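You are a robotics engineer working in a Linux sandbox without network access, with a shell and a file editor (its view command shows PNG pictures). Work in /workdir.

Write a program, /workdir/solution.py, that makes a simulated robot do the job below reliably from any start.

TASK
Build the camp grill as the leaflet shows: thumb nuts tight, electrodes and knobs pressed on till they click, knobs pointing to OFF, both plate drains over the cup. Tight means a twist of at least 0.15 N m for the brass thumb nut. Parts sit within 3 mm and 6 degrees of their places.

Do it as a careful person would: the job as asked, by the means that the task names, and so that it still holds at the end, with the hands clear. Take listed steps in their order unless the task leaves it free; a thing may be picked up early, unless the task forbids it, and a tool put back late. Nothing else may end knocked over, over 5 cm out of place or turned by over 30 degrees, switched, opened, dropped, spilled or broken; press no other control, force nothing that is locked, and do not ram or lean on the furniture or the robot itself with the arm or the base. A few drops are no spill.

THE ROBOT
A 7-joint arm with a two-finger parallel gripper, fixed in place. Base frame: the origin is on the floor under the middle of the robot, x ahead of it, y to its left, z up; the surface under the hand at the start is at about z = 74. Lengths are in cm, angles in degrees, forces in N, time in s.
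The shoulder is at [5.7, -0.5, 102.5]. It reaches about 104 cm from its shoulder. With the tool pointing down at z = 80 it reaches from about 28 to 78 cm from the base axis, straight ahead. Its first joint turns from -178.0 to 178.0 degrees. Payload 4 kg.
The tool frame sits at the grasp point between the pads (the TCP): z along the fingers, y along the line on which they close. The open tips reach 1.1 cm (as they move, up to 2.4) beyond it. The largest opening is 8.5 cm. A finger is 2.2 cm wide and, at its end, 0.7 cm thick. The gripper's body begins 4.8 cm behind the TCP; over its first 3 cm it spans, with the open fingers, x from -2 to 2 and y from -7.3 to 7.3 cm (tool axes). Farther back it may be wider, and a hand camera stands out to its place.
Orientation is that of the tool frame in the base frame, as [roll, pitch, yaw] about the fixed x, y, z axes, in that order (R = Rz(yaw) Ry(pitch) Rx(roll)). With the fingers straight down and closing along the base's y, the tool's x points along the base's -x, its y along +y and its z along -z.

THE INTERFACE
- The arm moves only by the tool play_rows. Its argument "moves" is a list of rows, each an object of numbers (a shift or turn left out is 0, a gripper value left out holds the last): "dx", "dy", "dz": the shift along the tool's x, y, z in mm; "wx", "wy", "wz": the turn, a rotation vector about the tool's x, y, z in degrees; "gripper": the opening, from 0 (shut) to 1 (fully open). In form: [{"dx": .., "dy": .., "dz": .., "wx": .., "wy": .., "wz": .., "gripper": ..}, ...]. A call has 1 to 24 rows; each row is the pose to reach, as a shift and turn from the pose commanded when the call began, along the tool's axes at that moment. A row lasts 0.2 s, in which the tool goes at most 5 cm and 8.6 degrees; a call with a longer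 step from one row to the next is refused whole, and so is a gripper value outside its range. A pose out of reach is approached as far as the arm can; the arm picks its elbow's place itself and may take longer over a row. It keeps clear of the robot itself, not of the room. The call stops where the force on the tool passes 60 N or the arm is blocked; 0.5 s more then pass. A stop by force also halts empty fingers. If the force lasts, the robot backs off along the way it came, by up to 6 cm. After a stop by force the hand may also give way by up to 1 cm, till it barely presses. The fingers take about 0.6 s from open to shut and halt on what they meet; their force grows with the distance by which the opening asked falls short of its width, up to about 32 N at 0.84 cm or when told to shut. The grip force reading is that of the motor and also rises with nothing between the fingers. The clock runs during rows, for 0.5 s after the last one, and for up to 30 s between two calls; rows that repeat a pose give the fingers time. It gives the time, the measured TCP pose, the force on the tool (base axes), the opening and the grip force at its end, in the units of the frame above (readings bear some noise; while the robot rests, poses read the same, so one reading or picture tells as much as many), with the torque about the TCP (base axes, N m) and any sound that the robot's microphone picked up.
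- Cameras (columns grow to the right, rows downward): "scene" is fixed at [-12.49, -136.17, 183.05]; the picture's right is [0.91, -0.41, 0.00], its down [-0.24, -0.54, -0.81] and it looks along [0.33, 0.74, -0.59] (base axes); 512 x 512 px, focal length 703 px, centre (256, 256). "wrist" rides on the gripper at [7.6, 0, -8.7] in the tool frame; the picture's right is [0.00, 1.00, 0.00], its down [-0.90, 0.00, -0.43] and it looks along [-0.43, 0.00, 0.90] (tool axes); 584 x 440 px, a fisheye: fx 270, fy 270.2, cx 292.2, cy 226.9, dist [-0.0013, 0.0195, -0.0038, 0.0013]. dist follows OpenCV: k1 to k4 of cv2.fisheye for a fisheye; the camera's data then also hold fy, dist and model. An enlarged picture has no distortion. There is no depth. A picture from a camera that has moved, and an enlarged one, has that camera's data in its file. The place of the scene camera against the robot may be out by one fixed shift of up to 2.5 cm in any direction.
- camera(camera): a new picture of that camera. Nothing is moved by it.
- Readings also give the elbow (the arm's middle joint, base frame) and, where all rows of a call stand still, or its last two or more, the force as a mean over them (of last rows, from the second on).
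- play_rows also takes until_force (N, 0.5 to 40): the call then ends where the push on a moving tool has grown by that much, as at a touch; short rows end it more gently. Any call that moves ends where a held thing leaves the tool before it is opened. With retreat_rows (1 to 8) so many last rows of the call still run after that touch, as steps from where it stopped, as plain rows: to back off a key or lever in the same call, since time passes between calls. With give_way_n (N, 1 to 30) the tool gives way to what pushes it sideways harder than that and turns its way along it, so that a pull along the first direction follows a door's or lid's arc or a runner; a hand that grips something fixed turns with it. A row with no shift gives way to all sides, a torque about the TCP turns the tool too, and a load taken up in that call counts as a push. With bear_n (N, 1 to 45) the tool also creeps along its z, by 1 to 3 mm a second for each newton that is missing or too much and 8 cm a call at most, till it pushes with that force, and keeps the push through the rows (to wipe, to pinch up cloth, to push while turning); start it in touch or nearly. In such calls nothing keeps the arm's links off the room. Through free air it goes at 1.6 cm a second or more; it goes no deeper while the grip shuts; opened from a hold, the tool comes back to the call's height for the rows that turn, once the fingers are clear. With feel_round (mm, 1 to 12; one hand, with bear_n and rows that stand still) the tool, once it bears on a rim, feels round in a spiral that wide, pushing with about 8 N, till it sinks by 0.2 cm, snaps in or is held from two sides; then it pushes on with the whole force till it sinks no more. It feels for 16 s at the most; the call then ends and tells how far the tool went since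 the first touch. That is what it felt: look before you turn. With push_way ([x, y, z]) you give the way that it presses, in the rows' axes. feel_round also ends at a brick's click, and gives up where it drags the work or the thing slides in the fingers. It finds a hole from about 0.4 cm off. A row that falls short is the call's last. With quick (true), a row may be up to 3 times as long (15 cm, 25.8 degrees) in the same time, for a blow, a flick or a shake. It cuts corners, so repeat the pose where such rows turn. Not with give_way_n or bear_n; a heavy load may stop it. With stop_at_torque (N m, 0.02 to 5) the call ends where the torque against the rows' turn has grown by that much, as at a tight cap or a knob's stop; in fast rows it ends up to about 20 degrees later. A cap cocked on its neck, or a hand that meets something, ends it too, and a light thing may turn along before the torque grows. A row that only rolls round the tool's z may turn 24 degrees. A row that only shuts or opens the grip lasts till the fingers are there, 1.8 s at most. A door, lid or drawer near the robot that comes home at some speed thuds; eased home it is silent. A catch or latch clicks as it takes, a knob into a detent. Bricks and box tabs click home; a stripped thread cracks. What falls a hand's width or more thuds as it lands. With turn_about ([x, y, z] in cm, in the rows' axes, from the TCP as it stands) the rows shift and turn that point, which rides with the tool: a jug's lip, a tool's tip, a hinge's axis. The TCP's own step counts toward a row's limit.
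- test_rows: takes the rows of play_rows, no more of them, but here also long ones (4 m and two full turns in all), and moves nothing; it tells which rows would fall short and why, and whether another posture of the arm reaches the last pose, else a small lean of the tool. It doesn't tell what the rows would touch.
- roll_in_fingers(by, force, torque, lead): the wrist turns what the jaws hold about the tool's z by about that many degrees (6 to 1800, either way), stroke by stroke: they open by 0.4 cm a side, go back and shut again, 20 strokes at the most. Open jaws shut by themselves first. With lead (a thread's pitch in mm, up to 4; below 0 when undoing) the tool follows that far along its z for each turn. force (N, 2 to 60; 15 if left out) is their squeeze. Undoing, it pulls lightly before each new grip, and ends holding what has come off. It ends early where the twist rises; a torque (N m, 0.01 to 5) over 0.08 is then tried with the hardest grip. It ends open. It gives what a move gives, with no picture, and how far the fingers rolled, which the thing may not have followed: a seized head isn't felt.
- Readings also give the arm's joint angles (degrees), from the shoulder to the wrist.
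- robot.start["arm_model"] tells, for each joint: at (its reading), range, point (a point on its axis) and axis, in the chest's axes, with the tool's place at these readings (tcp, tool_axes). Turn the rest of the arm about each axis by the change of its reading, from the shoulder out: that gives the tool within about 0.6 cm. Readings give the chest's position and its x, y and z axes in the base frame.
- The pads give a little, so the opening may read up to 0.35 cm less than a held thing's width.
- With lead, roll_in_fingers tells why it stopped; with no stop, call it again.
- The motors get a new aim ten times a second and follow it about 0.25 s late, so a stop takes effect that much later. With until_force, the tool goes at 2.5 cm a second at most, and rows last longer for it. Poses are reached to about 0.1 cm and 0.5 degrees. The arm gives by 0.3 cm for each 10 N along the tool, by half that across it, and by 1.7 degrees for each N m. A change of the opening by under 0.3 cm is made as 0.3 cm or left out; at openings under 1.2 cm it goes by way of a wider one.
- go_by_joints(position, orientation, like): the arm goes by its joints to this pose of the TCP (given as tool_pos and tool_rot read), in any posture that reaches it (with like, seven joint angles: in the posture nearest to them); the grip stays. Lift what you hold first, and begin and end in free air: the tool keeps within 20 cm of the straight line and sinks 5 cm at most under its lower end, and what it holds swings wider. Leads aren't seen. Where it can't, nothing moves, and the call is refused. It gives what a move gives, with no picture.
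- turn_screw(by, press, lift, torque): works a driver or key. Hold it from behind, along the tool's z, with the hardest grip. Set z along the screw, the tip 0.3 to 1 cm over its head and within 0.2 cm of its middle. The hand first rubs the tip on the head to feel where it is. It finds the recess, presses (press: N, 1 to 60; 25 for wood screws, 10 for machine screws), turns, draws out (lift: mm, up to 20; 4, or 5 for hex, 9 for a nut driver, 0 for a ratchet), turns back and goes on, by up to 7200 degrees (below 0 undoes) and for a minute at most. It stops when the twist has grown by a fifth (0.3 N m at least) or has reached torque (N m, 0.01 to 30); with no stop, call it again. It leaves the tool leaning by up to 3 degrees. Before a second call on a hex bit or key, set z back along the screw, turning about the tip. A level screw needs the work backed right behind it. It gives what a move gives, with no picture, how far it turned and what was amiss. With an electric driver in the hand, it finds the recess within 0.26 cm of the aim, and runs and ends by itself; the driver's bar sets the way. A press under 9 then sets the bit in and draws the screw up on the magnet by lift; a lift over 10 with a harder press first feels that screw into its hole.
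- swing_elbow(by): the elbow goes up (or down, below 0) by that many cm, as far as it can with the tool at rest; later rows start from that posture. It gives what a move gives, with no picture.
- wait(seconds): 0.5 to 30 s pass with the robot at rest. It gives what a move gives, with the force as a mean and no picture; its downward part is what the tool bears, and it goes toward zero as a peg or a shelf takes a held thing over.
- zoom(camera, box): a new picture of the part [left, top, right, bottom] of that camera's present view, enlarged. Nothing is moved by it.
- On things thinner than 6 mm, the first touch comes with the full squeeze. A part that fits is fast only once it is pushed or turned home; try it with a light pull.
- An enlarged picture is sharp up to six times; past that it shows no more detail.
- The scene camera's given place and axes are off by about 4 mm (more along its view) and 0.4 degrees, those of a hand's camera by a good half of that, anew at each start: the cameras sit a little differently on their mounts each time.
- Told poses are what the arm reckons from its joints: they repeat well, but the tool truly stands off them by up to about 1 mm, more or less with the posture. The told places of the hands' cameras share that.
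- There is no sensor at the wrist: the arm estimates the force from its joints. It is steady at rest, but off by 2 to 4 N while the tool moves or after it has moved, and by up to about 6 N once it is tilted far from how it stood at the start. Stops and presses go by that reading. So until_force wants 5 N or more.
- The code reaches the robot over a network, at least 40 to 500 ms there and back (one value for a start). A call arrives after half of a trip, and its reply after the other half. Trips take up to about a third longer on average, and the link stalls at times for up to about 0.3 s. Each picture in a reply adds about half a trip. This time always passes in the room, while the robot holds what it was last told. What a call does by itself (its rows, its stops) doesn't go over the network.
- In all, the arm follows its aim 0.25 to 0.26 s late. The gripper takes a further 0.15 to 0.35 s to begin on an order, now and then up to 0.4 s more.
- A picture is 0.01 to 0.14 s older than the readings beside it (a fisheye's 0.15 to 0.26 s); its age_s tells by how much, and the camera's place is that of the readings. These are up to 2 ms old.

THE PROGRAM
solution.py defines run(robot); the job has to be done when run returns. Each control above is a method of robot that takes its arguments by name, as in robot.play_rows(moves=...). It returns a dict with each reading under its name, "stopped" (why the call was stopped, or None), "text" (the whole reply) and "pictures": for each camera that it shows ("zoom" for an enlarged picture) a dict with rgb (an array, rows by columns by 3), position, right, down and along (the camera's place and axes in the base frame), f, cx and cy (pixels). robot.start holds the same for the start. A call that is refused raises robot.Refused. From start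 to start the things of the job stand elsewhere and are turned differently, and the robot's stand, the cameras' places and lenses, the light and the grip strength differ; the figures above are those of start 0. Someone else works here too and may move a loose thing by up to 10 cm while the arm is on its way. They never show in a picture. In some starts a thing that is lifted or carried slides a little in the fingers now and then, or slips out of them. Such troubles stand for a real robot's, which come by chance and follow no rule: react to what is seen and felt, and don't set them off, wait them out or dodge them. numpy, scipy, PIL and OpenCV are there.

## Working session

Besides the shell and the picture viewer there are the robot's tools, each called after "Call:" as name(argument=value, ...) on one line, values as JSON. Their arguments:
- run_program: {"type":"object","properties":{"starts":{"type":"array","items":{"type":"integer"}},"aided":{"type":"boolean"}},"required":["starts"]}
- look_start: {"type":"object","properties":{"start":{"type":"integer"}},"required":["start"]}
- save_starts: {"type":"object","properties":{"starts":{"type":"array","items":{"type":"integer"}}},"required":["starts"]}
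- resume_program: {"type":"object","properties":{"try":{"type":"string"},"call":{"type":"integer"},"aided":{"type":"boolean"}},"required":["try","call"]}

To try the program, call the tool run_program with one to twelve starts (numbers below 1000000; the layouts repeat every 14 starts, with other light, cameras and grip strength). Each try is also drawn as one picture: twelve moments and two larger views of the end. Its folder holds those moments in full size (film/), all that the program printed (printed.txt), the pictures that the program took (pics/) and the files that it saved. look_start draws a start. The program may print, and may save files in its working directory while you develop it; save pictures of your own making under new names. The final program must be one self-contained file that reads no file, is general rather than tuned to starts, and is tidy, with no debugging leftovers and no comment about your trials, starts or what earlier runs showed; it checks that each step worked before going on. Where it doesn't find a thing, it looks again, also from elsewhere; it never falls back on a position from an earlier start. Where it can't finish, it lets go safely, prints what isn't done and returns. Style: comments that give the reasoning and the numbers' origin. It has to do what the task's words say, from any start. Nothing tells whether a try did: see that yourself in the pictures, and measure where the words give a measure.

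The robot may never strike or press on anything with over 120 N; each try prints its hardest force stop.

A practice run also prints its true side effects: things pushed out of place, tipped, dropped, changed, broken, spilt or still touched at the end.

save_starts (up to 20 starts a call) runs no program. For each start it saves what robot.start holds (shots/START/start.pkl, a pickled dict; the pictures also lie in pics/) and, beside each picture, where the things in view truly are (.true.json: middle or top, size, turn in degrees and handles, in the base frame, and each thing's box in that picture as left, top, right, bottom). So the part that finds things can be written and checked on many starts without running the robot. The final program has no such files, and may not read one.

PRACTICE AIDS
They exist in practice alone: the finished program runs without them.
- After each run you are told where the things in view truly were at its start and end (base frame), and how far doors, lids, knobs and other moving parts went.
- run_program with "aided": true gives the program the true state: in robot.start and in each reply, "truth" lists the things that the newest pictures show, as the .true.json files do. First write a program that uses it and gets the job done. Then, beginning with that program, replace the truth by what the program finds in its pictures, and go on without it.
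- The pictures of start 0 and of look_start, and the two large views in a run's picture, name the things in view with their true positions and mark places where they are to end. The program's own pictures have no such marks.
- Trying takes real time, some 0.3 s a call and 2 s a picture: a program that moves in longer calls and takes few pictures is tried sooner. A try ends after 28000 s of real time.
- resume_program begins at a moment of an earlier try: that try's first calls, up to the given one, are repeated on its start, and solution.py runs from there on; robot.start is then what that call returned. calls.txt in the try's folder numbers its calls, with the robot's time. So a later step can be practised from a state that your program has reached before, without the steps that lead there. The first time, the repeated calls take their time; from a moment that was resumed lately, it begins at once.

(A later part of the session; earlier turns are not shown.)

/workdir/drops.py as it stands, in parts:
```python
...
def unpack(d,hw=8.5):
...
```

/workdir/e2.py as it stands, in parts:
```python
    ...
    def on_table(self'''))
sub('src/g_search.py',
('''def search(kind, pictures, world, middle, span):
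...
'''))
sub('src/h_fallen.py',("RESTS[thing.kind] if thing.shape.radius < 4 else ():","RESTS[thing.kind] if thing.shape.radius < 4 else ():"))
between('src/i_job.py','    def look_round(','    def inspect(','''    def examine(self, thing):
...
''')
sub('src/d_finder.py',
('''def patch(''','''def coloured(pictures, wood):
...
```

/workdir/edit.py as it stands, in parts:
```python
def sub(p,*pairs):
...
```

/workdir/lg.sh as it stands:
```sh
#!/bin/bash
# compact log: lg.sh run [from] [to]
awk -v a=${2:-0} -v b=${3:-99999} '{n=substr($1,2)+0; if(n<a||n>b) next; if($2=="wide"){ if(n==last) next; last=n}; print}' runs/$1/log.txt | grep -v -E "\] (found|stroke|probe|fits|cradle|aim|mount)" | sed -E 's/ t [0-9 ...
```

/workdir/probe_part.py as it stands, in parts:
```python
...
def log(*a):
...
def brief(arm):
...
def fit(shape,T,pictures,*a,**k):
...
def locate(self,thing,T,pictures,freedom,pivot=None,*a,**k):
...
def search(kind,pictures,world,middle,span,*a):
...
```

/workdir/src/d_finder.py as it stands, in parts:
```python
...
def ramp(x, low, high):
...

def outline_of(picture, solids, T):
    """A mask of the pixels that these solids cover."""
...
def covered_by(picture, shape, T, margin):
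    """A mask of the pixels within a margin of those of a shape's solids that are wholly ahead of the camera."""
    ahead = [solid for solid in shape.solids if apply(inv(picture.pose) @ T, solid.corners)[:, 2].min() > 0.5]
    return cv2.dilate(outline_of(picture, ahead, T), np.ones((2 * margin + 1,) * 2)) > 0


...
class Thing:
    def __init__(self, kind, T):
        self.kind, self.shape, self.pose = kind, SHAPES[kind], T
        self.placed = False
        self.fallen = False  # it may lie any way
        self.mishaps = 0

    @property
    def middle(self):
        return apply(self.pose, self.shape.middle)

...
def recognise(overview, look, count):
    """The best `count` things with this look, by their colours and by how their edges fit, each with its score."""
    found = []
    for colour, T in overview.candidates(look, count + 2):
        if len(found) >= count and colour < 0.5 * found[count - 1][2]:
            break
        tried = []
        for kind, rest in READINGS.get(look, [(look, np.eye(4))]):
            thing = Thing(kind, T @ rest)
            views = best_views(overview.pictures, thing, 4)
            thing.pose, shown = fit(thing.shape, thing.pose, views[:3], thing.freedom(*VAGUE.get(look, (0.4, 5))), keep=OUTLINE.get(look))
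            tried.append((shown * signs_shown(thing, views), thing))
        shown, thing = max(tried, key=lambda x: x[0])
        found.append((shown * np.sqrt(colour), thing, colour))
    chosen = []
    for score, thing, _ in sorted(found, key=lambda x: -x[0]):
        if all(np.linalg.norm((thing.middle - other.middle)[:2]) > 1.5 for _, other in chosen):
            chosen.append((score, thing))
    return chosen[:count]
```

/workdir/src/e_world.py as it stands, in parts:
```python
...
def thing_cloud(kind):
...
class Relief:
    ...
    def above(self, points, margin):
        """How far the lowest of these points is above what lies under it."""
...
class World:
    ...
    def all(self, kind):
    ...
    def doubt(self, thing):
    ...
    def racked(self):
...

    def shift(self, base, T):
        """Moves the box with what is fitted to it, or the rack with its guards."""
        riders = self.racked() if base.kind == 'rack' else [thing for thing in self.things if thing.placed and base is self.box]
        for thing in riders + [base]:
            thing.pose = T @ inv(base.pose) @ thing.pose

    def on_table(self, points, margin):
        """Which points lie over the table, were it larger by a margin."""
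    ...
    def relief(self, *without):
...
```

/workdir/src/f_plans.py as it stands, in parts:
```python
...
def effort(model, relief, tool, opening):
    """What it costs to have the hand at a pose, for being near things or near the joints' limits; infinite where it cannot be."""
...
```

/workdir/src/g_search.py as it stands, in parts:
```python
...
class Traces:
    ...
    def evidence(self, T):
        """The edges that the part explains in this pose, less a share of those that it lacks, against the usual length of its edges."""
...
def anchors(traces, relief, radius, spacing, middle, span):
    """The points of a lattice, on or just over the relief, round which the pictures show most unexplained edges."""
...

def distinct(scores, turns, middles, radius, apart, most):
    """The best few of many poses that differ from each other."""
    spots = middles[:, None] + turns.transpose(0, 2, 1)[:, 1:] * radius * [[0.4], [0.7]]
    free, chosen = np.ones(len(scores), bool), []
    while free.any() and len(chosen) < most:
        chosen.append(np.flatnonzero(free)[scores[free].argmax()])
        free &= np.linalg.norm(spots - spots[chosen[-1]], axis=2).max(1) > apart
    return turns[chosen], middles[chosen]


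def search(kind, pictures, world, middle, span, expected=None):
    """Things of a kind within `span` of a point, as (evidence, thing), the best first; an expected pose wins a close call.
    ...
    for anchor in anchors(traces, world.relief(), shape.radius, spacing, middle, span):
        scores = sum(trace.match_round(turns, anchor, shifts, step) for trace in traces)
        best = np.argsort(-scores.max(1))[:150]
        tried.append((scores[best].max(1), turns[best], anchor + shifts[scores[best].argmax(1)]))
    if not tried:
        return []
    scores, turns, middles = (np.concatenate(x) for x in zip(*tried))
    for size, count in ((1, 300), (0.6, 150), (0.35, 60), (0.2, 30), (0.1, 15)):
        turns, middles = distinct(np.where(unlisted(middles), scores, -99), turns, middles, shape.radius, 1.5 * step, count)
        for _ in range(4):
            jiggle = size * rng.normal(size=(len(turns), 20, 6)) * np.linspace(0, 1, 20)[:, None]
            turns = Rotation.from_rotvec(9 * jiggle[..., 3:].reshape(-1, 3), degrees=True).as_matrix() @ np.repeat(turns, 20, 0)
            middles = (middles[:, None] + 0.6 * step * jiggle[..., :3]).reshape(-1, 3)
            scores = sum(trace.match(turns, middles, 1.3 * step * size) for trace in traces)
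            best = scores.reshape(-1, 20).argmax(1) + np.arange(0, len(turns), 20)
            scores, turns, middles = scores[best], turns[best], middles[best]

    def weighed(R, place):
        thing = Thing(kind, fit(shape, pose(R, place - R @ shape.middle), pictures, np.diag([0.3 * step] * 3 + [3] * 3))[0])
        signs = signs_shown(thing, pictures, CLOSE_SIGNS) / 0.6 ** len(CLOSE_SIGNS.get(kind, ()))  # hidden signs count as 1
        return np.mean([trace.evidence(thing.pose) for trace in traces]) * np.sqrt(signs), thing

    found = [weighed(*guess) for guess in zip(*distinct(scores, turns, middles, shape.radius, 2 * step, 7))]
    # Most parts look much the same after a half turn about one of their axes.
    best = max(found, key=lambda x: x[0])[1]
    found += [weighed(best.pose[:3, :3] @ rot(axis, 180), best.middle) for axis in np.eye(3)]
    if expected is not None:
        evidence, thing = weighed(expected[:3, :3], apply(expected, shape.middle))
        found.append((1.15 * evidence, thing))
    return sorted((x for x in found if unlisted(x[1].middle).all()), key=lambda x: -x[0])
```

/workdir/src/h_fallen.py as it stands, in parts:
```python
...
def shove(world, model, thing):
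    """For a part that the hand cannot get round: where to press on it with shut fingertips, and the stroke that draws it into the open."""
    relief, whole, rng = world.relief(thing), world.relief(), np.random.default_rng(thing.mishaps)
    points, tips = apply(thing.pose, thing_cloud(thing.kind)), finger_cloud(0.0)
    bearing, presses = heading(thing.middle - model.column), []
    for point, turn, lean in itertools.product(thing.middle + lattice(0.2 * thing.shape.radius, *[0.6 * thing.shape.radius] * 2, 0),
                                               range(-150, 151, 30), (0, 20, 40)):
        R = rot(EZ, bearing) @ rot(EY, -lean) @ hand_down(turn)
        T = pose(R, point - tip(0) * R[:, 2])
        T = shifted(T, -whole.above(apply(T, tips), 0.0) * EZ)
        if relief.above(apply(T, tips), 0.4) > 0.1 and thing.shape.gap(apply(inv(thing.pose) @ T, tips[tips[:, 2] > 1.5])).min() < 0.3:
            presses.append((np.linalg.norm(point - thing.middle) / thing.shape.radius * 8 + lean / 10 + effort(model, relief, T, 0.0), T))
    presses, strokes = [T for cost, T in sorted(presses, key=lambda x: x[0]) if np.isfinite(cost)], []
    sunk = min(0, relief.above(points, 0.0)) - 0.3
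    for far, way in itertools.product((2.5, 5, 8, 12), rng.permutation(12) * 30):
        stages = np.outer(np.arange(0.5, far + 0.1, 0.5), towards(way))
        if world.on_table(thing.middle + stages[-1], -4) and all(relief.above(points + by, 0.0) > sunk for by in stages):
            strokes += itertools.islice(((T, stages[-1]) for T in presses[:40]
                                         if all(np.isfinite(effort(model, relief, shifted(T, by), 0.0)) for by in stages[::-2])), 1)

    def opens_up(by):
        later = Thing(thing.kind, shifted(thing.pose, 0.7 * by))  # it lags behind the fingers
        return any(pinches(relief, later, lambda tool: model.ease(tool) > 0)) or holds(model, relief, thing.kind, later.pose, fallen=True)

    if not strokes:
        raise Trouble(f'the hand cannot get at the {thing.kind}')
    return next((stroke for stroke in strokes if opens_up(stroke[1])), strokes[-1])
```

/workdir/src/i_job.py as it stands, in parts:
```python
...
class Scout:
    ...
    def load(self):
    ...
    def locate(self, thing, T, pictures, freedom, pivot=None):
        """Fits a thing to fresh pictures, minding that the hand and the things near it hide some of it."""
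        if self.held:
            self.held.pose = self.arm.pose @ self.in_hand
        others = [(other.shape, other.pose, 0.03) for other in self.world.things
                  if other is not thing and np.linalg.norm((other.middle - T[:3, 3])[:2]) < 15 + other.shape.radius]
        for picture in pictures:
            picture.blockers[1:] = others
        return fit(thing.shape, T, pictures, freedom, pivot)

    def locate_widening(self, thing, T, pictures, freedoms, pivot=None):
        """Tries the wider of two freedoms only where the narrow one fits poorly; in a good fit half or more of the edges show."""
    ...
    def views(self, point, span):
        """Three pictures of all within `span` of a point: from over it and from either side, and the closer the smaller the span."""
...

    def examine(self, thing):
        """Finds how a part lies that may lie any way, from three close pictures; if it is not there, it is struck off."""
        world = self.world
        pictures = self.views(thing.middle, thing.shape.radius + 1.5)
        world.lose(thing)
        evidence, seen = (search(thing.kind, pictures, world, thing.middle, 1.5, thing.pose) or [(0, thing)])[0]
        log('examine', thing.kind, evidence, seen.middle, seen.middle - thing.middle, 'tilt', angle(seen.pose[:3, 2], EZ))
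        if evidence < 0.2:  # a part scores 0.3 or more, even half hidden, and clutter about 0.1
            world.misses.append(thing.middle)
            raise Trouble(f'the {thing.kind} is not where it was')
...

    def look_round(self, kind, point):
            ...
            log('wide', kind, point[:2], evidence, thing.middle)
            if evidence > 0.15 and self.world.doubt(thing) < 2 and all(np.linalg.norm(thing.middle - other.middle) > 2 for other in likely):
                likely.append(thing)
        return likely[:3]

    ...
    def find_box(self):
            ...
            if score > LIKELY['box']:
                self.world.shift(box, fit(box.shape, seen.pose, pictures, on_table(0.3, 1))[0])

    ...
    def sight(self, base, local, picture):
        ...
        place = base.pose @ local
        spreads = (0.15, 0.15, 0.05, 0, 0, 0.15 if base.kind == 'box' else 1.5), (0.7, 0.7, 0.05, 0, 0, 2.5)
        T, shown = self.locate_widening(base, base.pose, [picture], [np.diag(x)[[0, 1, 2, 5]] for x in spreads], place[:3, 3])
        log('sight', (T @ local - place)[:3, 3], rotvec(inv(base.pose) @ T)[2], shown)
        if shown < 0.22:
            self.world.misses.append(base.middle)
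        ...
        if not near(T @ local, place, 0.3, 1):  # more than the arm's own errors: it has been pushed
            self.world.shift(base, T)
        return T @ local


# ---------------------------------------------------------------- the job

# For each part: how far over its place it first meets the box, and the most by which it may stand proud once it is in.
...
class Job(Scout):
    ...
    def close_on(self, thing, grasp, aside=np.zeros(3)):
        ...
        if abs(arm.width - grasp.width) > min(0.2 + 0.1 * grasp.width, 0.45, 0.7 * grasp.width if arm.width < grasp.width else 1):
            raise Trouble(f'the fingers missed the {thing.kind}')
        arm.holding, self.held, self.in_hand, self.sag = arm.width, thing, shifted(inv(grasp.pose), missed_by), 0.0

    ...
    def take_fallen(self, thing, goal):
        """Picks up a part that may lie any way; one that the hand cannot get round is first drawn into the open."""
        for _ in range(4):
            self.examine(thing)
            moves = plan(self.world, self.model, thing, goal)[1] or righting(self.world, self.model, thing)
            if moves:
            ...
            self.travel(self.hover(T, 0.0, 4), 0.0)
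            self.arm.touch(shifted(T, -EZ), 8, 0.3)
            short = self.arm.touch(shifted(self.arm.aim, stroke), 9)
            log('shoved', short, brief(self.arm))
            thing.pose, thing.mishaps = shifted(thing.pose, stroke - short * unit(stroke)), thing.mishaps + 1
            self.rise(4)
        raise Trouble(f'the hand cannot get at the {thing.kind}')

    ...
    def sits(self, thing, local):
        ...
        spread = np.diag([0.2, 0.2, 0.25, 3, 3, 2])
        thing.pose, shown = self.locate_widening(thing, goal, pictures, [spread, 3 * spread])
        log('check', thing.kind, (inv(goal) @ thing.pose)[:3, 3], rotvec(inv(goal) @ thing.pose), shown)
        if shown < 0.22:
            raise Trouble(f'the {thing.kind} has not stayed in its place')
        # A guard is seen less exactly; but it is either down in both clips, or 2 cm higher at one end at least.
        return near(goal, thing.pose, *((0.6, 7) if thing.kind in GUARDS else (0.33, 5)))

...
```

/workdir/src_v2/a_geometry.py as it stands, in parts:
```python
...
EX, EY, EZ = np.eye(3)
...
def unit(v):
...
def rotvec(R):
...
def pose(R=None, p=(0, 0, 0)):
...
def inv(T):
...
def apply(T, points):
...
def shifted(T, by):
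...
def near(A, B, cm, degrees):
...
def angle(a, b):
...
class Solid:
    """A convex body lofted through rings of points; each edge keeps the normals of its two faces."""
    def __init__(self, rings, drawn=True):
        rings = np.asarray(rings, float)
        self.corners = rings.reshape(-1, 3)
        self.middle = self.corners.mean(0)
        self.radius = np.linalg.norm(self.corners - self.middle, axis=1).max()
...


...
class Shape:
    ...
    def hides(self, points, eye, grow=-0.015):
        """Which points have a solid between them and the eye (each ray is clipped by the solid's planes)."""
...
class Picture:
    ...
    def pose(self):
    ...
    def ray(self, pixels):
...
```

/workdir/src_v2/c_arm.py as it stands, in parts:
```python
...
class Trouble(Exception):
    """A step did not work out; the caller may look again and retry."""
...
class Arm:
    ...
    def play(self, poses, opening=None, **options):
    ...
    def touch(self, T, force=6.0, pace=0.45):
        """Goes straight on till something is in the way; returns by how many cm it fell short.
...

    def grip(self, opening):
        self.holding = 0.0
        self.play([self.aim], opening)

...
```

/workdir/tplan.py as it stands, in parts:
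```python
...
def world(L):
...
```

View /workdir/pics/m.jpg

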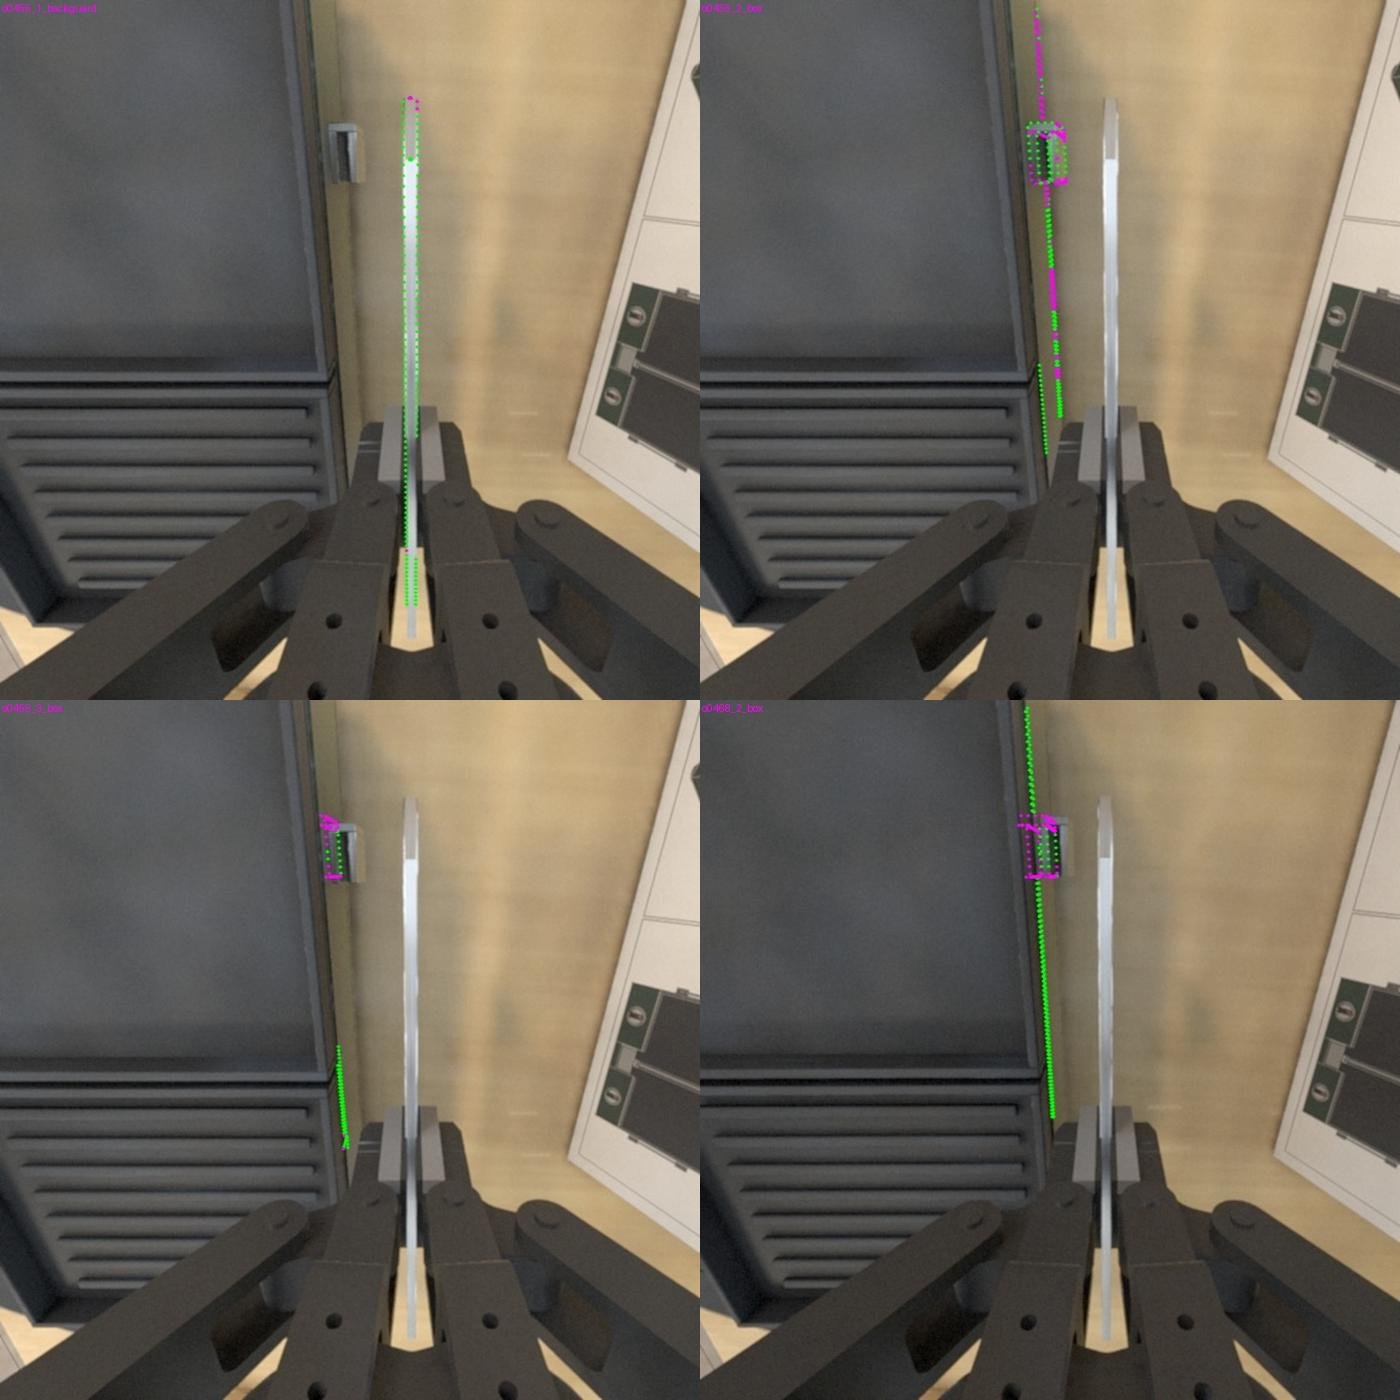

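```bash
cd /workdir && W=190 ./lg.sh 029_start14 28 200 | head -60; grep -E "^\[(7[5-9]|8[0-9]|9[0-9])\]" runs/029_start14/replies.txt | cut -c1-230
```

```text
[28] == burners on their studs 2
[28] take burner (0) (46.73 47.47 77.05 -0.94 1.31 -132.55) -> (18.6 39.85 79.59 0.0 0.0 -18.54)
[30] inspect burner (-0.0 -0.0 0.01) (1.38 3.05 -0.26) 0.67
[32] down -0.06 (0.04 -0.01 -0.06)
[33] width 1.79 22.60
[38] DROP 16 25 (43.13 16.93 85.56)
[38] TROUBLE practice drop z 85.74 F (-0.4 1.6 -0.9) w 0.0  
[46]   truth (((26.4 6.8 74.9) 0) ((44.2 18.2 77.0) 169)) 
[46] wide burner (43.95 16.66) 0.61 (44.21 18.19 76.69)
[52]   truth (((44.2 18.2 77.0) 169)) 
[52] examine burner 0.77 (44.23 18.16 76.77) (0.02 -0.03 0.07) tilt 178.89
[58]   truth (((44.2 18.2 77.0) 169)) 
[58] examine burner 0.88 (44.21 18.15 76.83) (-0.02 -0.01 0.06) tilt 171.38
[58] take fallen burner Pinch 1.8 (24.15 40.95 79.1 28.96 -12.1 -22.68) -> (-59.01 45.76 77.39 0.0 0.0 -0.99) tilt 140.00
[62] down -0.0 (-0.01 -0.01 -0.01)
[63] width 0.0 18.50
[63] TROUBLE the fingers missed the burner z 79.26 F (3.6 1.0 0.5) w 0.0  
[71]   truth (((44.2 19.2 77.0) 177)) 
[71] examine burner 0.63 (44.24 19.14 76.88) (0.03 0.99 0.05) tilt 173.91
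[71] shove (25.7 40.85 80.17 0.0 0.0 60.9) (2.17 -1.25 0.0)
[76] shoved 0.01 z 79.86 F (0.8 0.7 -0.3) w 0.0  
[83]   truth (((44.3 19.3 77.0) 137)) 
[83] examine burner 0.54 (44.37 19.29 76.83) (-2.02 1.39 -0.05) tilt 138.08
[83] shove (24.96 42.33 80.15 0.0 0.0 61.74) (-0.0 -2.5 0.0)
[87] shoved 0.01 z 80.11 F (-0.1 -0.3 -0.5) w 0.0  
[94]   truth (((44.3 19.3 77.0) 137)) 
[94] examine burner 0.58 (44.38 19.25 76.84) (0.01 2.45 0.01) tilt 136.38
[94] shove (25.76 41.02 80.15 0.0 0.0 60.89) (2.17 -1.25 0.0)
[98] shoved -0.03 z 80.14 F (2.5 0.3 -0.9) w 0.0  
[105]   truth (((44.3 19.3 77.0) 137)) 
[105] examine burner 0.51 (44.36 19.28 76.77) (-2.21 1.29 -0.06) tilt 137.91
[105] shove (24.95 42.31 80.09 0.0 0.0 61.74) (1.25 -2.17 0.0)
[110] shoved 0.36 z 80.1 F (-5.5 4.0 -0.2) w 0.0  
[111] TROUBLE the hand cannot get at the burner z 84.1 F (0.3 -0.4 -1.0) w 0.0  
[119]   truth (((44.3 19.3 77.0) 137)) 
[119] examine burner 0.57 (44.41 19.26 76.8) (-1.02 1.83 0.03) tilt 136.68
[119] shove (24.9 42.35 80.12 0.0 0.0 61.74) (1.25 -2.17 0.0)
[124] shoved 0.34 z 80.06 F (-4.9 3.2 -0.5) w 0.0  
[131]   truth (((44.3 19.3 77.0) 137)) 
[131] examine burner 0.51 (44.41 19.27 76.82) (-1.08 1.88 0.02) tilt 137.80
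[131] shove (24.92 42.35 80.13 0.0 0.0 61.74) (1.25 -2.17 0.0)
[136] shoved 0.39 z 80.09 F (-6.0 2.8 0.2) w 0.0  
[143]   truth (((44.4 19.3 77.0) 137)) 
[143] examine burner 0.54 (44.4 19.27 76.87) (-1.07 1.83 0.05) tilt 135.45
[143] shove (24.92 42.34 80.18 0.0 0.0 61.74) (1.25 -2.17 0.0)
[147] shoved 0.4 z 80.11 F (-5.9 4.2 1.6) w 0.0  
[154]   truth (((44.4 19.3 77.0) 137)) 
[154] examine burner 0.52 (44.44 19.27 76.79) (-1.01 1.83 -0.08) tilt 137.87
[154] shove (24.9 42.39 80.1 0.0 0.0 61.74) (1.25 -2.17 0.0)
[158] shoved 0.38 z 80.13 F (-5.2 3.7 1.1) w 0.0  
[159] TROUBLE the hand cannot get at the burner z 84.11 F (1.5 -0.3 -2.3) w 0.0  
[167]   truth (((44.4 19.3 77.0) 137)) 
[167] examine burner 0.53 (44.45 19.26 76.83) (-1.06 1.83 0.04) tilt 136.91
[167] shove (24.89 42.38 80.15 0.0 0.0 61.74) (1.25 -2.17 0.0)
[173] shoved 0.47 z 80.15 F (-5.9 4.9 1.5) w 0.0  
[180]   truth (((44.4 19.3 77.0) 137)) 
[180] examine burner 0.52 (44.45 19.25 76.84) (-1.01 1.75 0.02) tilt 137.03
[180] shove (24.87 42.38 80.17 0.0 0.0 61.74) (1.25 -2.17 0.0)
[185] shoved 0.43 z 80.13 F (-5.7 4.5 0.5) w 0.0  
[192]   truth (((44.4 19.3 77.0) 137)) 
[75] play_rows 3 {'until_force': 8} 203.70 (42.79 17.47 79.92) (179.80 0.00 86.50) F (2.00 -2.30 1.20) T (-0.08 0.10 -0.02) w 0.00 J (12 36 -18 113 19 34 43) (stopped in row 3: the force on the tool changed by as much as was asked
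[76] play_rows 6 {'until_force': 9} 205.60 (44.90 16.34 79.86) (-180.00 0.00 86.60) F (0.80 0.70 -0.30) T (-0.17 0.12 0.00) w 0.00 J (10 37 -19 110 19 36 46) ()
[77] play_rows 6 {} 208.00 (44.89 16.35 83.82) (179.90 0.00 86.60) F (0.90 0.30 -0.50) T (-0.15 0.07 0.06) w 0.00 J (8 33 -21 108 17 42 48) ()
[78] play_rows 14 {} 211.50 (41.98 9.15 89.88) (180.00 -8.60 14.40) F (1.10 0.50 -0.10) T (-0.01 0.08 0.04) w 8.52 J (9 15 -6 121 3 35 -2) ()
[80] play_rows 5 {} 213.50 (39.82 15.05 89.75) (179.80 -8.30 23.70) F (1.10 -1.40 -1.10) T (0.27 0.06 0.22) w 8.52 J (16 15 -9 121 5 36 -5) ()
[82] play_rows 5 {} 215.50 (36.85 20.51 89.85) (-179.80 -8.30 33.50) F (1.20 -0.30 -0.50) T (0.19 0.07 0.36) w 8.52 J (22 16 -13 121 6 36 -6) ()
[84] play_rows 12 {} 227.90 (44.30 17.81 85.55) (179.90 0.00 86.60) F (0.70 0.40 -2.20) T (0.10 0.14 -0.06) w 0.00 J (9 31 -23 107 16 45 46) ()
[85] play_rows 21 {'until_force': 8} 232.70 (44.32 17.78 80.16) (180.00 0.00 86.60) F (0.80 -0.60 0.40) T (0.20 0.05 0.07) w 0.00 J (11 37 -20 109 20 37 43) (stopped in row 21: the force on the tool changed by as much as was asked
[86] play_rows 5 {'until_force': 8} 234.10 (44.34 17.78 80.16) (179.90 0.00 86.60) F (1.20 -0.30 0.10) T (0.13 0.02 0.09) w 0.00 J (11 37 -20 109 20 37 43) (stopped in row 4: the force on the tool changed by as much as was asked; 
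[87] play_rows 6 {'until_force': 9} 236.00 (44.39 15.29 80.11) (179.90 -0.10 86.60) F (-0.10 -0.30 -0.50) T (0.06 -0.06 0.25) w 0.00 J (8 36 -20 111 20 36 46) ()
[88] play_rows 6 {} 238.40 (44.41 15.31 84.08) (179.90 0.00 86.60) F (-0.20 -0.30 -1.10) T (0.03 -0.03 -0.08) w 0.00 J (6 32 -22 109 18 42 48) ()
[89] play_rows 14 {} 242.00 (39.88 8.05 89.84) (-179.90 -8.50 13.80) F (3.10 0.20 -0.20) T (0.17 0.48 -0.01) w 8.52 J (6 13 -8 125 3 34 -2) ()
[91] play_rows 5 {} 244.00 (37.84 14.00 89.84) (179.90 -8.40 23.50) F (0.70 0.00 -1.30) T (0.16 -0.15 0.15) w 8.52 J (14 13 -12 125 5 34 -5) ()
[93] play_rows 5 {} 246.00 (34.88 19.36 89.80) (-179.80 -8.40 33.90) F (2.00 0.10 0.40) T (0.15 0.05 0.05) w 8.52 J (20 13 -16 125 6 34 -6) ()
[95] play_rows 11 {} 256.00 (42.95 17.73 85.54) (-179.90 0.10 86.70) F (1.00 0.60 -0.30) T (-0.01 -0.21 0.16) w 0.00 J (8 31 -24 109 17 44 45) ()
[96] play_rows 21 {'until_force': 8} 260.90 (42.94 17.77 80.16) (-179.90 0.00 86.70) F (0.80 0.50 0.60) T (0.06 -0.08 0.33) w 0.00 J (11 36 -21 112 21 36 41) (stopped in row 21: the force on the tool changed by as much as was aske
[97] play_rows 5 {'until_force': 8} 262.40 (42.95 17.76 80.16) (-179.90 0.00 86.70) F (1.40 -0.10 0.00) T (0.12 -0.08 0.32) w 0.00 J (11 36 -21 112 21 36 41) (stopped in row 4: the force on the tool changed by as much as was asked
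[98] play_rows 6 {'until_force': 9} 264.30 (45.11 16.49 80.14) (-179.90 0.00 86.60) F (2.50 0.30 -0.90) T (-0.01 0.14 0.24) w 0.00 J (8 38 -21 109 21 38 44) ()
[99] play_rows 6 {} 266.70 (45.13 16.45 84.14) (-180.00 0.00 86.70) F (1.00 0.30 -1.50) T (0.07 0.03 0.06) w 0.00 J (6 33 -24 107 19 44 46) ()
```

```bash
cd /workdir && cat edit.py && cp -r src src_v3 && cat > e5.py <<'EOF'
from edit import *
sub('a_geometry', """        rings = np.asarray(rings, float)
        self.corners = rings.reshape(-1, 3)
""", """        self.rings = rings = np.asarray(rings, float)
        self.corners, self.drawn = rings.reshape(-1, 3), drawn
""")
sub('d_finder', '''    """A mask of the pixels within a margin of those of a shape's solids that are wholly ahead of the camera."""
    ahead = [solid for solid in shape.solids if apply(inv(picture.pose) @ T, solid.corners)[:, 2].min() > 0.5]
    return cv2.dilate(outline_of(picture, ahead, T), np.ones((2 * margin + 1,) * 2)) > 0
''', '''    """A mask of the pixels within a margin of a shape, which may reach behind the camera; every third ray is tested."""
    rows, columns = np.indices(picture.rgb.shape[:2])[:, 1::3, 1::3]
    far = picture.eye + 200 * picture.ray(np.c_[columns.ravel(), rows.ravel()])
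    mask = shape.hides(apply(inv(T), far), apply(inv(T), picture.eye)).reshape(rows.shape).astype(np.uint8)
    return cv2.dilate(cv2.resize(mask, picture.rgb.shape[1::-1]), np.ones((2 * margin + 1,) * 2)) > 0
''')
sub('d_finder', """        self.mishaps = 0

    @property
    def middle""", """        self.mishaps = 0
        self.parts = [self]

    @property
    def middle""")
sub('e_world', '''    def shift(self, base, T):
        """Moves the box with what is fitted to it, or the rack with its guards."""
        riders = self.racked() if base.kind == 'rack' else [thing for thing in self.things if thing.placed and base is self.box]
        for thing in riders + [base]:
            thing.pose = T @ inv(base.pose) @ thing.pose
''', '''    def riders(self, base):
        return self.racked() if base.kind == 'rack' else [thing for thing in self.things if thing.placed and base is self.box]

    def assembly(self, base):
        """The box with all that is fitted to it, as one thing; in the end little of the box itself is left to see."""
        whole = Thing(base.kind, base.pose)
        whole.parts = self.riders(base) + [base]
        if whole.parts[1:]:
            whole.shape = Shape([Solid(apply(inv(base.pose) @ part.pose, solid.rings), solid.drawn)
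                                 for part in whole.parts for solid in part.shape.solids], (), 0.25)
        return whole

    def shift(self, base, T):
        """Moves the box with what is fitted to it, or the rack with its guards."""
        for thing in self.riders(base) + [base]:
            thing.pose = T @ inv(base.pose) @ thing.pose
''')
sub('i_job', "if other is not thing and np.linalg.norm((other.middle", "if other not in thing.parts and np.linalg.norm((other.middle")
sub('i_job', """        spreads = (0.15, 0.15, 0.05, 0, 0, 0.15 if base.kind == 'box' else 1.5), (0.7, 0.7, 0.05, 0, 0, 2.5)
        T, shown = self.locate_widening(base, base.pose, [picture], [np.diag(x)[[0, 1, 2, 5]] for x in spreads], place[:3, 3])
""", """        spreads = (0.15, 0.15, 0.05, 0, 0, 0.15 if base.kind == 'box' else 1.5), (0.7, 0.7, 0.05, 0, 0, 2.5)
        narrow, wide = (np.diag(x)[[0, 1, 2, 5]] for x in spreads)
        T, shown = self.locate_widening(self.world.assembly(base), base.pose, [picture], [narrow, wide], place[:3, 3])
""")
sub('i_job', """            self.world.shift(base, T)
        return T @ local
""", """            self.world.shift(base, T)
        # The parts have some play in the box, so the last word is with its own edges.
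        fine, shown = self.locate(base, T, [picture], 0.5 * narrow, place[:3, 3])
        log('  fine', (fine @ local - T @ local)[:3, 3], shown)
        return fine @ local
""")
sub('i_job', "self.world.shift(box, fit(box.shape, seen.pose, pictures, on_table(0.3, 1))[0])",
    "self.world.shift(box, fit(self.world.assembly(box).shape, seen.pose, pictures, on_table(0.4, 2))[0])")
sub('i_job', """        thing.pose, shown = self.locate_widening(thing, goal, pictures, [spread, 3 * spread])
        log('check', thing.kind, (inv(goal) @ thing.pose)[:3, 3], rotvec(inv(goal) @ thing.pose), shown)
""", """        T, shown = self.locate_widening(thing, goal, pictures, [spread, 3 * spread])
        thing.pose = self.world.box.pose @ local @ inv(goal) @ T
        log('check', thing.kind, (inv(goal) @ T)[:3, 3], rotvec(inv(goal) @ T), shown)
""")
sub('i_job', "return near(goal, thing.pose, *((0.6", "return near(goal, T, *((0.6")
# examine with span, doubt
sub('i_job', '''    def examine(self, thing):''', '''    def examine(self, thing, span=1.5):''')
sub('i_job', """self.views(thing.middle, thing.shape.radius + 1.5)""", """self.views(thing.middle, thing.shape.radius + span)""")
sub('i_job', """world, thing.middle, 1.5, thing.pose)""", """world, thing.middle, span, thing.pose)""")
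sub('i_job', """        if evidence < 0.2:  # a part scores 0.3 or more, even half hidden, and clutter about 0.1
""", """        # A part scores 0.3 or more, even half hidden, and clutter about 0.1; where a look or a grab came to nothing, more is asked.
        if evidence < 0.2 + 0.06 * world.doubt(seen):
""")
sub('i_job', """            if evidence > 0.15 and self.world.doubt(thing) < 2 and all(np.linalg.norm(thing.middle - other.middle) > 2 for other in likely):""",
"""            if evidence > 0.15 + 0.1 * self.world.doubt(thing) and all(np.linalg.norm(thing.middle - other.middle) > 2 for other in likely):""")
sub('i_job', """            raise Trouble(f'the fingers missed the {thing.kind}')
""", """            self.world.misses += [thing.middle] * (arm.width < 0.1)
            raise Trouble(f'the fingers missed the {thing.kind}')
""")
sub('i_job', """        for _ in range(4):
            self.examine(thing)
            moves""", """        stroke = np.zeros(3)
        for _ in range(4):
            self.examine(thing, 1.5 + np.linalg.norm(stroke) / 2)
            moves""")
sub('i_job', """            self.arm.touch(shifted(T, -EZ), 8, 0.3)
            short = self.arm.touch(shifted(self.arm.aim, stroke), 9)
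            log('shoved', short, brief(self.arm))
            thing.pose, thing.mishaps = shifted(thing.pose, stroke - short * unit(stroke)), thing.mishaps + 1
""", """            self.arm.touch(shifted(T, -EZ), 6, 0.3)
            self.arm.drag(stroke)
            log('shoved', (self.arm.pose - T)[:3, 3], brief(self.arm))
            thing.pose, thing.mishaps = shifted(thing.pose, stroke / 2), thing.mishaps + 1
""")
sub('c_arm', """    def grip(self, opening):
""", '''    def drag(self, stroke):
        """Bears down with 7 N and draws the hand along; sideways it gives way well before the box would slide, at 15 N."""
        start, count = self.aim, min(20, int(np.linalg.norm(stroke) / 0.3) + 1)
        self.play([start] * 3 + [shifted(start, stroke * (i + 1) / count) for i in range(count)],
                  bear_n=7, give_way_n=9, push_way=(-start[2, :3]).tolist())

    def grip(self, opening):
''')
sub('h_fallen', "presses.append((np.linalg.norm(point - thing.middle) / thing.shape.radius * 8 + lean / 10 + effort(model, relief, T, 0.0), T))",
 """off_middle = np.linalg.norm(point - thing.middle) / thing.shape.radius
            presses.append((8 * off_middle + lean / 10 + effort(model, relief, T, 0.0) + 2 * thing.mishaps * rng.random(), T))""")
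# search: distinct places, floating
sub('g_search', '''def distinct(scores, turns, middles, radius, apart, most):
    """The best few of many poses that differ from each other."""''', '''def distinct(scores, turns, middles, radius, apart, most, share):
    """The best few of many poses that differ from each other; no one place gets more than a share of them."""''')
sub('g_search', """        free &= np.linalg.norm(spots - spots[chosen[-1]], axis=2).max(1) > apart
""", """        free &= np.linalg.norm(spots - spots[chosen[-1]], axis=2).max(1) > apart
        same_place = np.linalg.norm(middles - middles[chosen[-1]], axis=1) < 3
        if same_place[chosen].sum() >= share * most:
            free &= ~same_place
""")
sub('g_search', """    tried = []
    for anchor in anchors(traces, world.relief(),""", """    tried, relief, share = [], world.relief(), 1 if span < 10 else 0.35
    for anchor in anchors(traces, relief,""")
sub('g_search', "shape.radius, 1.5 * step, count)", "shape.radius, 1.5 * step, count, share)")
sub('g_search', "shape.radius, 2 * step, 7))]", "shape.radius, 2 * step, 8, share))]")
sub('g_search', """        return np.mean([trace.evidence(thing.pose) for trace in traces]) * np.sqrt(signs), thing
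""", """        afloat = ramp(relief.above(apply(thing.pose, thing_cloud(kind)), 0.8), 1.5, 3)  # a stand that is not on the maps is lower
        return np.mean([trace.evidence(thing.pose) for trace in traces]) * np.sqrt(signs) * (1 - afloat), thing
""")
EOF
PYTHONPATH=. python3 e5.py && cat tsearch.py drops.py t.py | head -120
```

```text
def sub(p,*pairs):
    s=open(p).read()
    for a,b in pairs:
        assert s.count(a)==1,(p,a,s.count(a))
        s=s.replace(a,b)
    open(p,'w').write(s)
def between(p,a,b,new):
    s=open(p).read(); i=s.index(a); j=s.index(b,i+1) if b else len(s)
    open(p,'w').write(s[:i]+new+s[j:])Traceback (most recent call last):
  File "/workdir/e5.py", line 2, in <module>
    sub('a_geometry', """        rings = np.asarray(rings, float)
    ~~~^^^^^^^^^^^^^^^^^^^^^^^^^^^^^^^^^^^^^^^^^^^^^^^^^^^^^^^^^^
            self.corners = rings.reshape(-1, 3)
            ^^^^^^^^^^^^^^^^^^^^^^^^^^^^^^^^^^^
    """, """        self.rings = rings = np.asarray(rings, float)
    ^^^^^^^^^^^^^^^^^^^^^^^^^^^^^^^^^^^^^^^^^^^^^^^^^^^^^^^^^^^^^
            self.corners, self.drawn = rings.reshape(-1, 3), drawn
            ^^^^^^^^^^^^^^^^^^^^^^^^^^^^^^^^^^^^^^^^^^^^^^^^^^^^^^
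    """)
    ^^^^
  File "/workdir/edit.py", line 2, in sub
    s=open(p).read()
      ~~~~^^^
FileNotFoundError: [Errno 2] No such file or directory: 'a_geometry'
```

```bash
cd /workdir && cat >> edit.py <<'EOF'

def S(name,a,b): sub(f'/workdir/src/{name}.py',(a,b))
EOF
sed -i 's/^sub(/S(/' e5.py && PYTHONPATH=. python3 e5.py && cat tsearch.py drops.py t.py | head -120
```

```text
from drops import *
import time
def world_of(d,fixed):
    w=World.__new__(World); w.level=d['level']; w.wood=d['wood']; w.table=d['table']; w.things=[Thing(k,T) for k,T in d['things']]; w.box=w.things[0]; w.misses=[]
    for t in w.things:
        for k,m,T in fixed:
            if k==t.kind and np.linalg.norm(t.middle-m)<0.05: t.pose=T
    return w
FIX=pickle.load(open('fixed.pkl','rb')) if os.path.exists('fixed.pkl') else {}
if __name__=='__main__':
    mode=sys.argv[1]; names=sys.argv[2:]; ims=[]
    for d in drops():
        if 'close' not in d or (names and not any(n in d['name']+d['kind'] for n in names)): continue
        w=world_of(d,list(FIX.values())); pics=[unpack(p) for p in d[mode]]; t0=time.time(); kind=d['kind']
        f=search(kind,pics,w,d['spot'] if mode=='wide' else d['true']+[.4,-.3,0],15 if mode=='wide' else 1.5)
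        tr=[t for t in d['truth'] if np.allclose(t['centre'],d['true'])][0]
        def same(t): return abs(angle(t.pose[:3,2],EZ)-tr['tilt'])<9 and np.linalg.norm(t.middle-d['true'])<.7
        good=[o for o,t in f if same(t)]; bad=[(o,t) for o,t in f if not same(t)]
        print(d['name'],kind[:6].ljust(6),'%2d'%(time.time()-t0),'%.2f'%max(good,default=-1),*(['%.2f d%.1f t%.0f/%d'%(o,np.linalg.norm(t.middle-d['true']),angle(t.pose[:3,2],EZ),tr['tilt']) for o,t in bad[:1]]),'' if f and same(f[0][1]) else 'XXX',flush=True)
        im=overlay(pics[1],[(SHAPES[kind],f[0][1].pose)] if f else [],gamma=.7)
        if f:
            m=Traces(pics[1],w,kind).found; im[m]//=2; im[m,2]=255
            if mode=='close' and same(f[0][1]): FIX[d['name']]=(kind,d['true'],f[0][1].pose)
        cv2.putText(im,d['name'],(5,30),0,1,(0,255,255),2); ims.append(im)
    if mode=='close': pickle.dump(FIX,open('fixed.pkl','wb'))
    tile(ims,min(len(ims),3 if len(ims)<7 else 6),f'pics/s_{mode}.jpg',584 if len(ims)<7 else 300)
from dev import *
def unpack(d,hw=8.5):
    p=Picture.__new__(Picture); p.rgb=cv2.imdecode(d['jpg'],cv2.IMREAD_COLOR); p.told=d['told']; p.mount=d['mount']; p.focal=d['focal']; p.centre=d['centre']; p.dist=None; p._slopes=None
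    p.blockers=[(hand_shape(hw),d['hand'],0.08)]; return p
def drops(pat='028_*'):
    out=[]
    for f in sorted(glob.glob(f'/workdir/runs/{pat}/d[0-9][0-9].pkl')):
        d=pickle.load(open(f,'rb')); d['name']=f.split('start')[1][:2]+'_'+f[-6:-4]; out.append(d)
    return out
if __name__=='__main__':
    D=[d for d in drops() if 'close' in d]
    for k in range(2):
        ims=[]
        for d in D[k*24:(k+1)*24]:
            p=unpack(d['close'][1]); im=overlay(p,[],gamma=.7); cv2.putText(im,d['name']+' '+d['kind'],(5,30),0,1,(0,255,255),2); ims.append(im)
        tile(ims,6,f'pics/dr{k}.jpg',300)
    print(len(D), p.rgb.shape)
from tright import *
def setup(name):
    d=[d for d in drops() if d['name']==name][0]
    L=int(d['name'][:2])%14; m=model_of(L); w=world_of(d,list(FIX.values())); kind=d['kind']
    w.things=[t for t in w.things if not any(k==t.kind and np.allclose(T,t.pose) for k,_,T in FIX.values())]
    W=pickle.load(open(f'W{L}.pkl','rb')); w.bare,w.plain=W.bare,W.plain
    th=Thing(kind,FIX[d['name']][2]); th.fallen=True; w.things.append(th)
    return d,m,w,th
if __name__=='__main__':
  for name,n in (('19_01',1),('19_02',3),('19_06',1)):
    d,m,w,th=setup(name)
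    for i in range(n):
        th.pose=steadied(th); c,mv=righting(w,m,th); th.pose=mv.end
        for axis,tilt,play,_ in RESTS[th.kind]:
            own=th.pose[:3,:3]@axis
            if abs(angle(own,EZ)-tilt)<play: th.pose=turned(th.pose,rot(np.cross(own,EZ),angle(own,EZ)-tilt),th.middle); break
        th.pose=shifted(th.pose,(w.level-th.corners[:,2].min())*EZ)
    print(name,th.pose[:3,:3].round(2).tolist(),m.polar(pose(hand_down(0),th.middle))[:2])
    P=pinches(w,m,w.relief(th),th); print(len(P))
    R=[(best_rest(th,p)[0],c,p) for c,p in P]
    for r,c,p in sorted(R,key=lambda x:x[0])[:6]: print(round(r,1),round(c,1),p.width,m.polar(th.pose@p.pose).round(0),p.pose[:3,3])
```

```bash
cd /workdir && cat > tsr.py <<'EOF'
# replay searches of a run: tsr.py run n1 n2 ...
from drops import *
import time
def stream(f):
    with open(f,'rb') as h:
        while True:
            try: yield pickle.load(h)
            except EOFError: return
def scene(rec):
    n,kind,middle,span,a,things,level,wood,table,bare,plain,pics,res,truth=rec
    w=World.__new__(World); w.level=level; w.wood=wood; w.table=table; w.bare=bare; w.plain=plain; w.misses=[]; w.lost={}
    w.things=[]
    for k,T,placed in things: t=Thing(k,T); t.placed=placed; w.things.append(t)
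    w.box=w.things[0]
    return w,[unpack(p) for p in pics]
def record(run,n): return next(r for r in stream(f'/workdir/runs/{run}/searches.pkl') if r[0]==n)
if __name__=='__main__':
    want=[int(x) for x in sys.argv[2:]]
    for rec in stream(f'/workdir/runs/{sys.argv[1]}/searches.pkl'):
        n,kind,middle,span,a=rec[:5]
        if not want: print(n,kind,span,[round(s,2) for s,_ in rec[12][:2]],end='; '); continue
        if n not in want: continue
        w,pics=scene(rec); t0=time.time(); f=search(kind,pics,w,middle,span,*a)
        print(n,kind,span,'%.0fs'%(time.time()-t0),'truth',[(np.round(t['centre'],1).tolist(),t.get('tilt')) for t in rec[13] if kind.split()[0] in t['name']])
        for s,t in f[:6]: print('   %.2f'%s,t.middle.round(1),round(angle(t.pose[:3,2],EZ)))
EOF
python3 tsr.py 029_start14 | tr ';' '\n' | grep -E "electrode" | head -8
```

```text
 545 electrode 15 [np.float64(0.55), np.float64(0.53)]
 551 electrode 1.5 [np.float64(0.23), np.float64(0.22)]
 557 electrode 1.5 [np.float64(0.47), np.float64(0.46)]
 570 electrode 1.5 [np.float64(0.58), np.float64(0.51)]
 582 electrode 1.5 [np.float64(0.58), np.float64(0.46)]
 594 electrode 1.5 [np.float64(0.57), np.float64(0.3)]
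 606 electrode 1.5 [np.float64(0.56), np.float64(0.4)]
```

```bash
cd /workdir && python3 tsr.py 029_start14 545 551 570 46 71; ls runs/029_start16/pics | sed -n '1,3p;400,403p'; cat dev.py | head -40
```

```text
46 burner 15 9s truth [([26.4, 6.8, 74.9], 0), ([44.2, 18.2, 77.0], 169)]
   0.65 [44.2 18.2 76.7] 162
   0.58 [44.2 18.2 76.7] 173
   0.44 [44.2 18.2 76.7] 21
   0.40 [44.2 18.2 76.7] 17
   0.30 [44.  18.2 76.6] 161
   0.21 [40.  18.1 76.7] 97
71 burner 1.5 4s truth [([26.4, 6.8, 74.9], 0), ([44.2, 19.2, 77.0], 177)]
   0.62 [44.2 19.1 76.9] 174
   0.52 [44.2 19.1 76.9] 170
   0.32 [44.2 19.1 76.9] 8
   0.29 [44.3 19.1 76.2] 165
   0.28 [44.2 19.2 76.9] 18
   0.28 [44.2 19.1 76.9] 5
545 electrode 15 4s truth [([61.5, -7.3, 74.7], 90)]
   0.62 [61.5 -6.9 74.6] 89
   0.62 [61.5 -6.9 74.6] 90
   0.58 [61.5 -6.9 74.7] 96
   0.56 [61.5 -6.9 74.5] 108
   0.37 [61.4 -6.6 74.6] 88
   0.37 [61.4 -6.6 74.6] 88
551 electrode 1.5 1s truth [([61.5, -7.3, 74.7], 90)]
570 electrode 1.5 1s truth [([61.5, -7.3, 74.7], 90)]
000_scene.json
000_scene.png
000_wrist.json
887_zoom.png
894_zoom.json
894_zoom.png
900_zoom.json
import json, sys, os, glob, pickle
sys.path.insert(0,'/workdir/src')
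for _f in sorted(glob.glob('/workdir/src/[a-y]_*.py')): exec(compile(open(_f).read(),_f,'exec'))
np.set_printoptions(precision=3,suppress=True,linewidth=170)
def load(path,mount=None):
    path=path[:-4] if path.endswith('.png') else path
    p=json.load(open(path+'.json')); p['rgb']=cv2.imread(path+'.png')[...,::-1].copy(); return Picture(p,mount)
def zooms(run,mount=None): return {int(f.split('/')[-1].split('_')[0]):load(f,mount) for f in sorted(glob.glob(f'/workdir/runs/{run}/pics/*zoom.png'))}
def overlay(pic,items,k=1,gamma=1.0,keep=None):
    im=(255*(pic.rgb/255.)**gamma).astype(np.uint8)[...,::-1].copy()
    if k!=1: im=cv2.resize(im,None,fx=k,fy=k,interpolation=cv2.INTER_CUBIC)
    for shape,T in items:
        e=Edges(shape,T,pic,0,5000,keep)
        for (u,v),s in zip(e.pixels,e.support()):
            cv2.circle(im,(int(((u+.5)*k-.5)*16),int(((v+.5)*k-.5)*16)),12,(0,255,0) if s>.4 else (255,0,255),-1,cv2.LINE_AA,4)
    return im
def tile(ims,cols,out,size=None):
    if size: ims=[cv2.resize(i,None,fx=size/max(i.shape[:2]),fy=size/max(i.shape[:2]),interpolation=cv2.INTER_AREA) for i in ims]
    h=max(i.shape[0] for i in ims); w=max(i.shape[1] for i in ims)
    W=np.zeros((h*((len(ims)+cols-1)//cols),w*cols,3),np.uint8)
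    for i,im in enumerate(ims): W[i//cols*h:i//cols*h+im.shape[0],i%cols*w:i%cols*w+im.shape[1]]=im
    cv2.imwrite(out,W)
def fit_params(build,params,T,pics,free,freedom,cal=None,rounds=6,reach=0.35,sig=0.2,verbose=True,pic_slack=0.0):
    """params dict; free names; freedom rows for the pose; cal: sigma vector(6) for the mount or None"""
    params=dict(params); freedom=np.asarray(freedom,float).reshape(-1,6); mount=pics[0].mount.copy()
    n=len(free); m=len(freedom); c=0 if cal is None else 6
    spread=np.r_[np.full(n,sig),np.ones(m),cal if c else []]; so_far=np.zeros(len(spread))
    for it in range(rounds):
        S=build(params); D=[(build({**params,k:params[k]+0.01},S.counts).points-S.points)/0.01 for k in free]
        pivot=apply(T,S.middle)
        found=[Edges(S,T,p,reach,1500) for p in pics]; found=[e for e in found if len(e.index)]
        Js=[]
        for e in found:
            J=[np.array([((d[e.index]@T[:3,:3].T)*e.pull).sum(1) for d in D]).reshape(n,len(e.index)).T, e.motion(pivot)@freedom.T]
            if c:
                C=e.picture.pose; M=-e.motion(C[:3,3]); J.append(np.c_[M[:,:3]@C[:3,:3],M[:,3:]@C[:3,:3]])
            Js.append(np.concatenate(J,1))
        w=max(1.3,reach*found[0].scale*0.6*0.6**it)
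        step,cov=settle(found,Js,spread,0*spread,so_far*0.3,(w,w,w*.8,w*.8,max(1.2,w*.7)))
        so_far+=step
```

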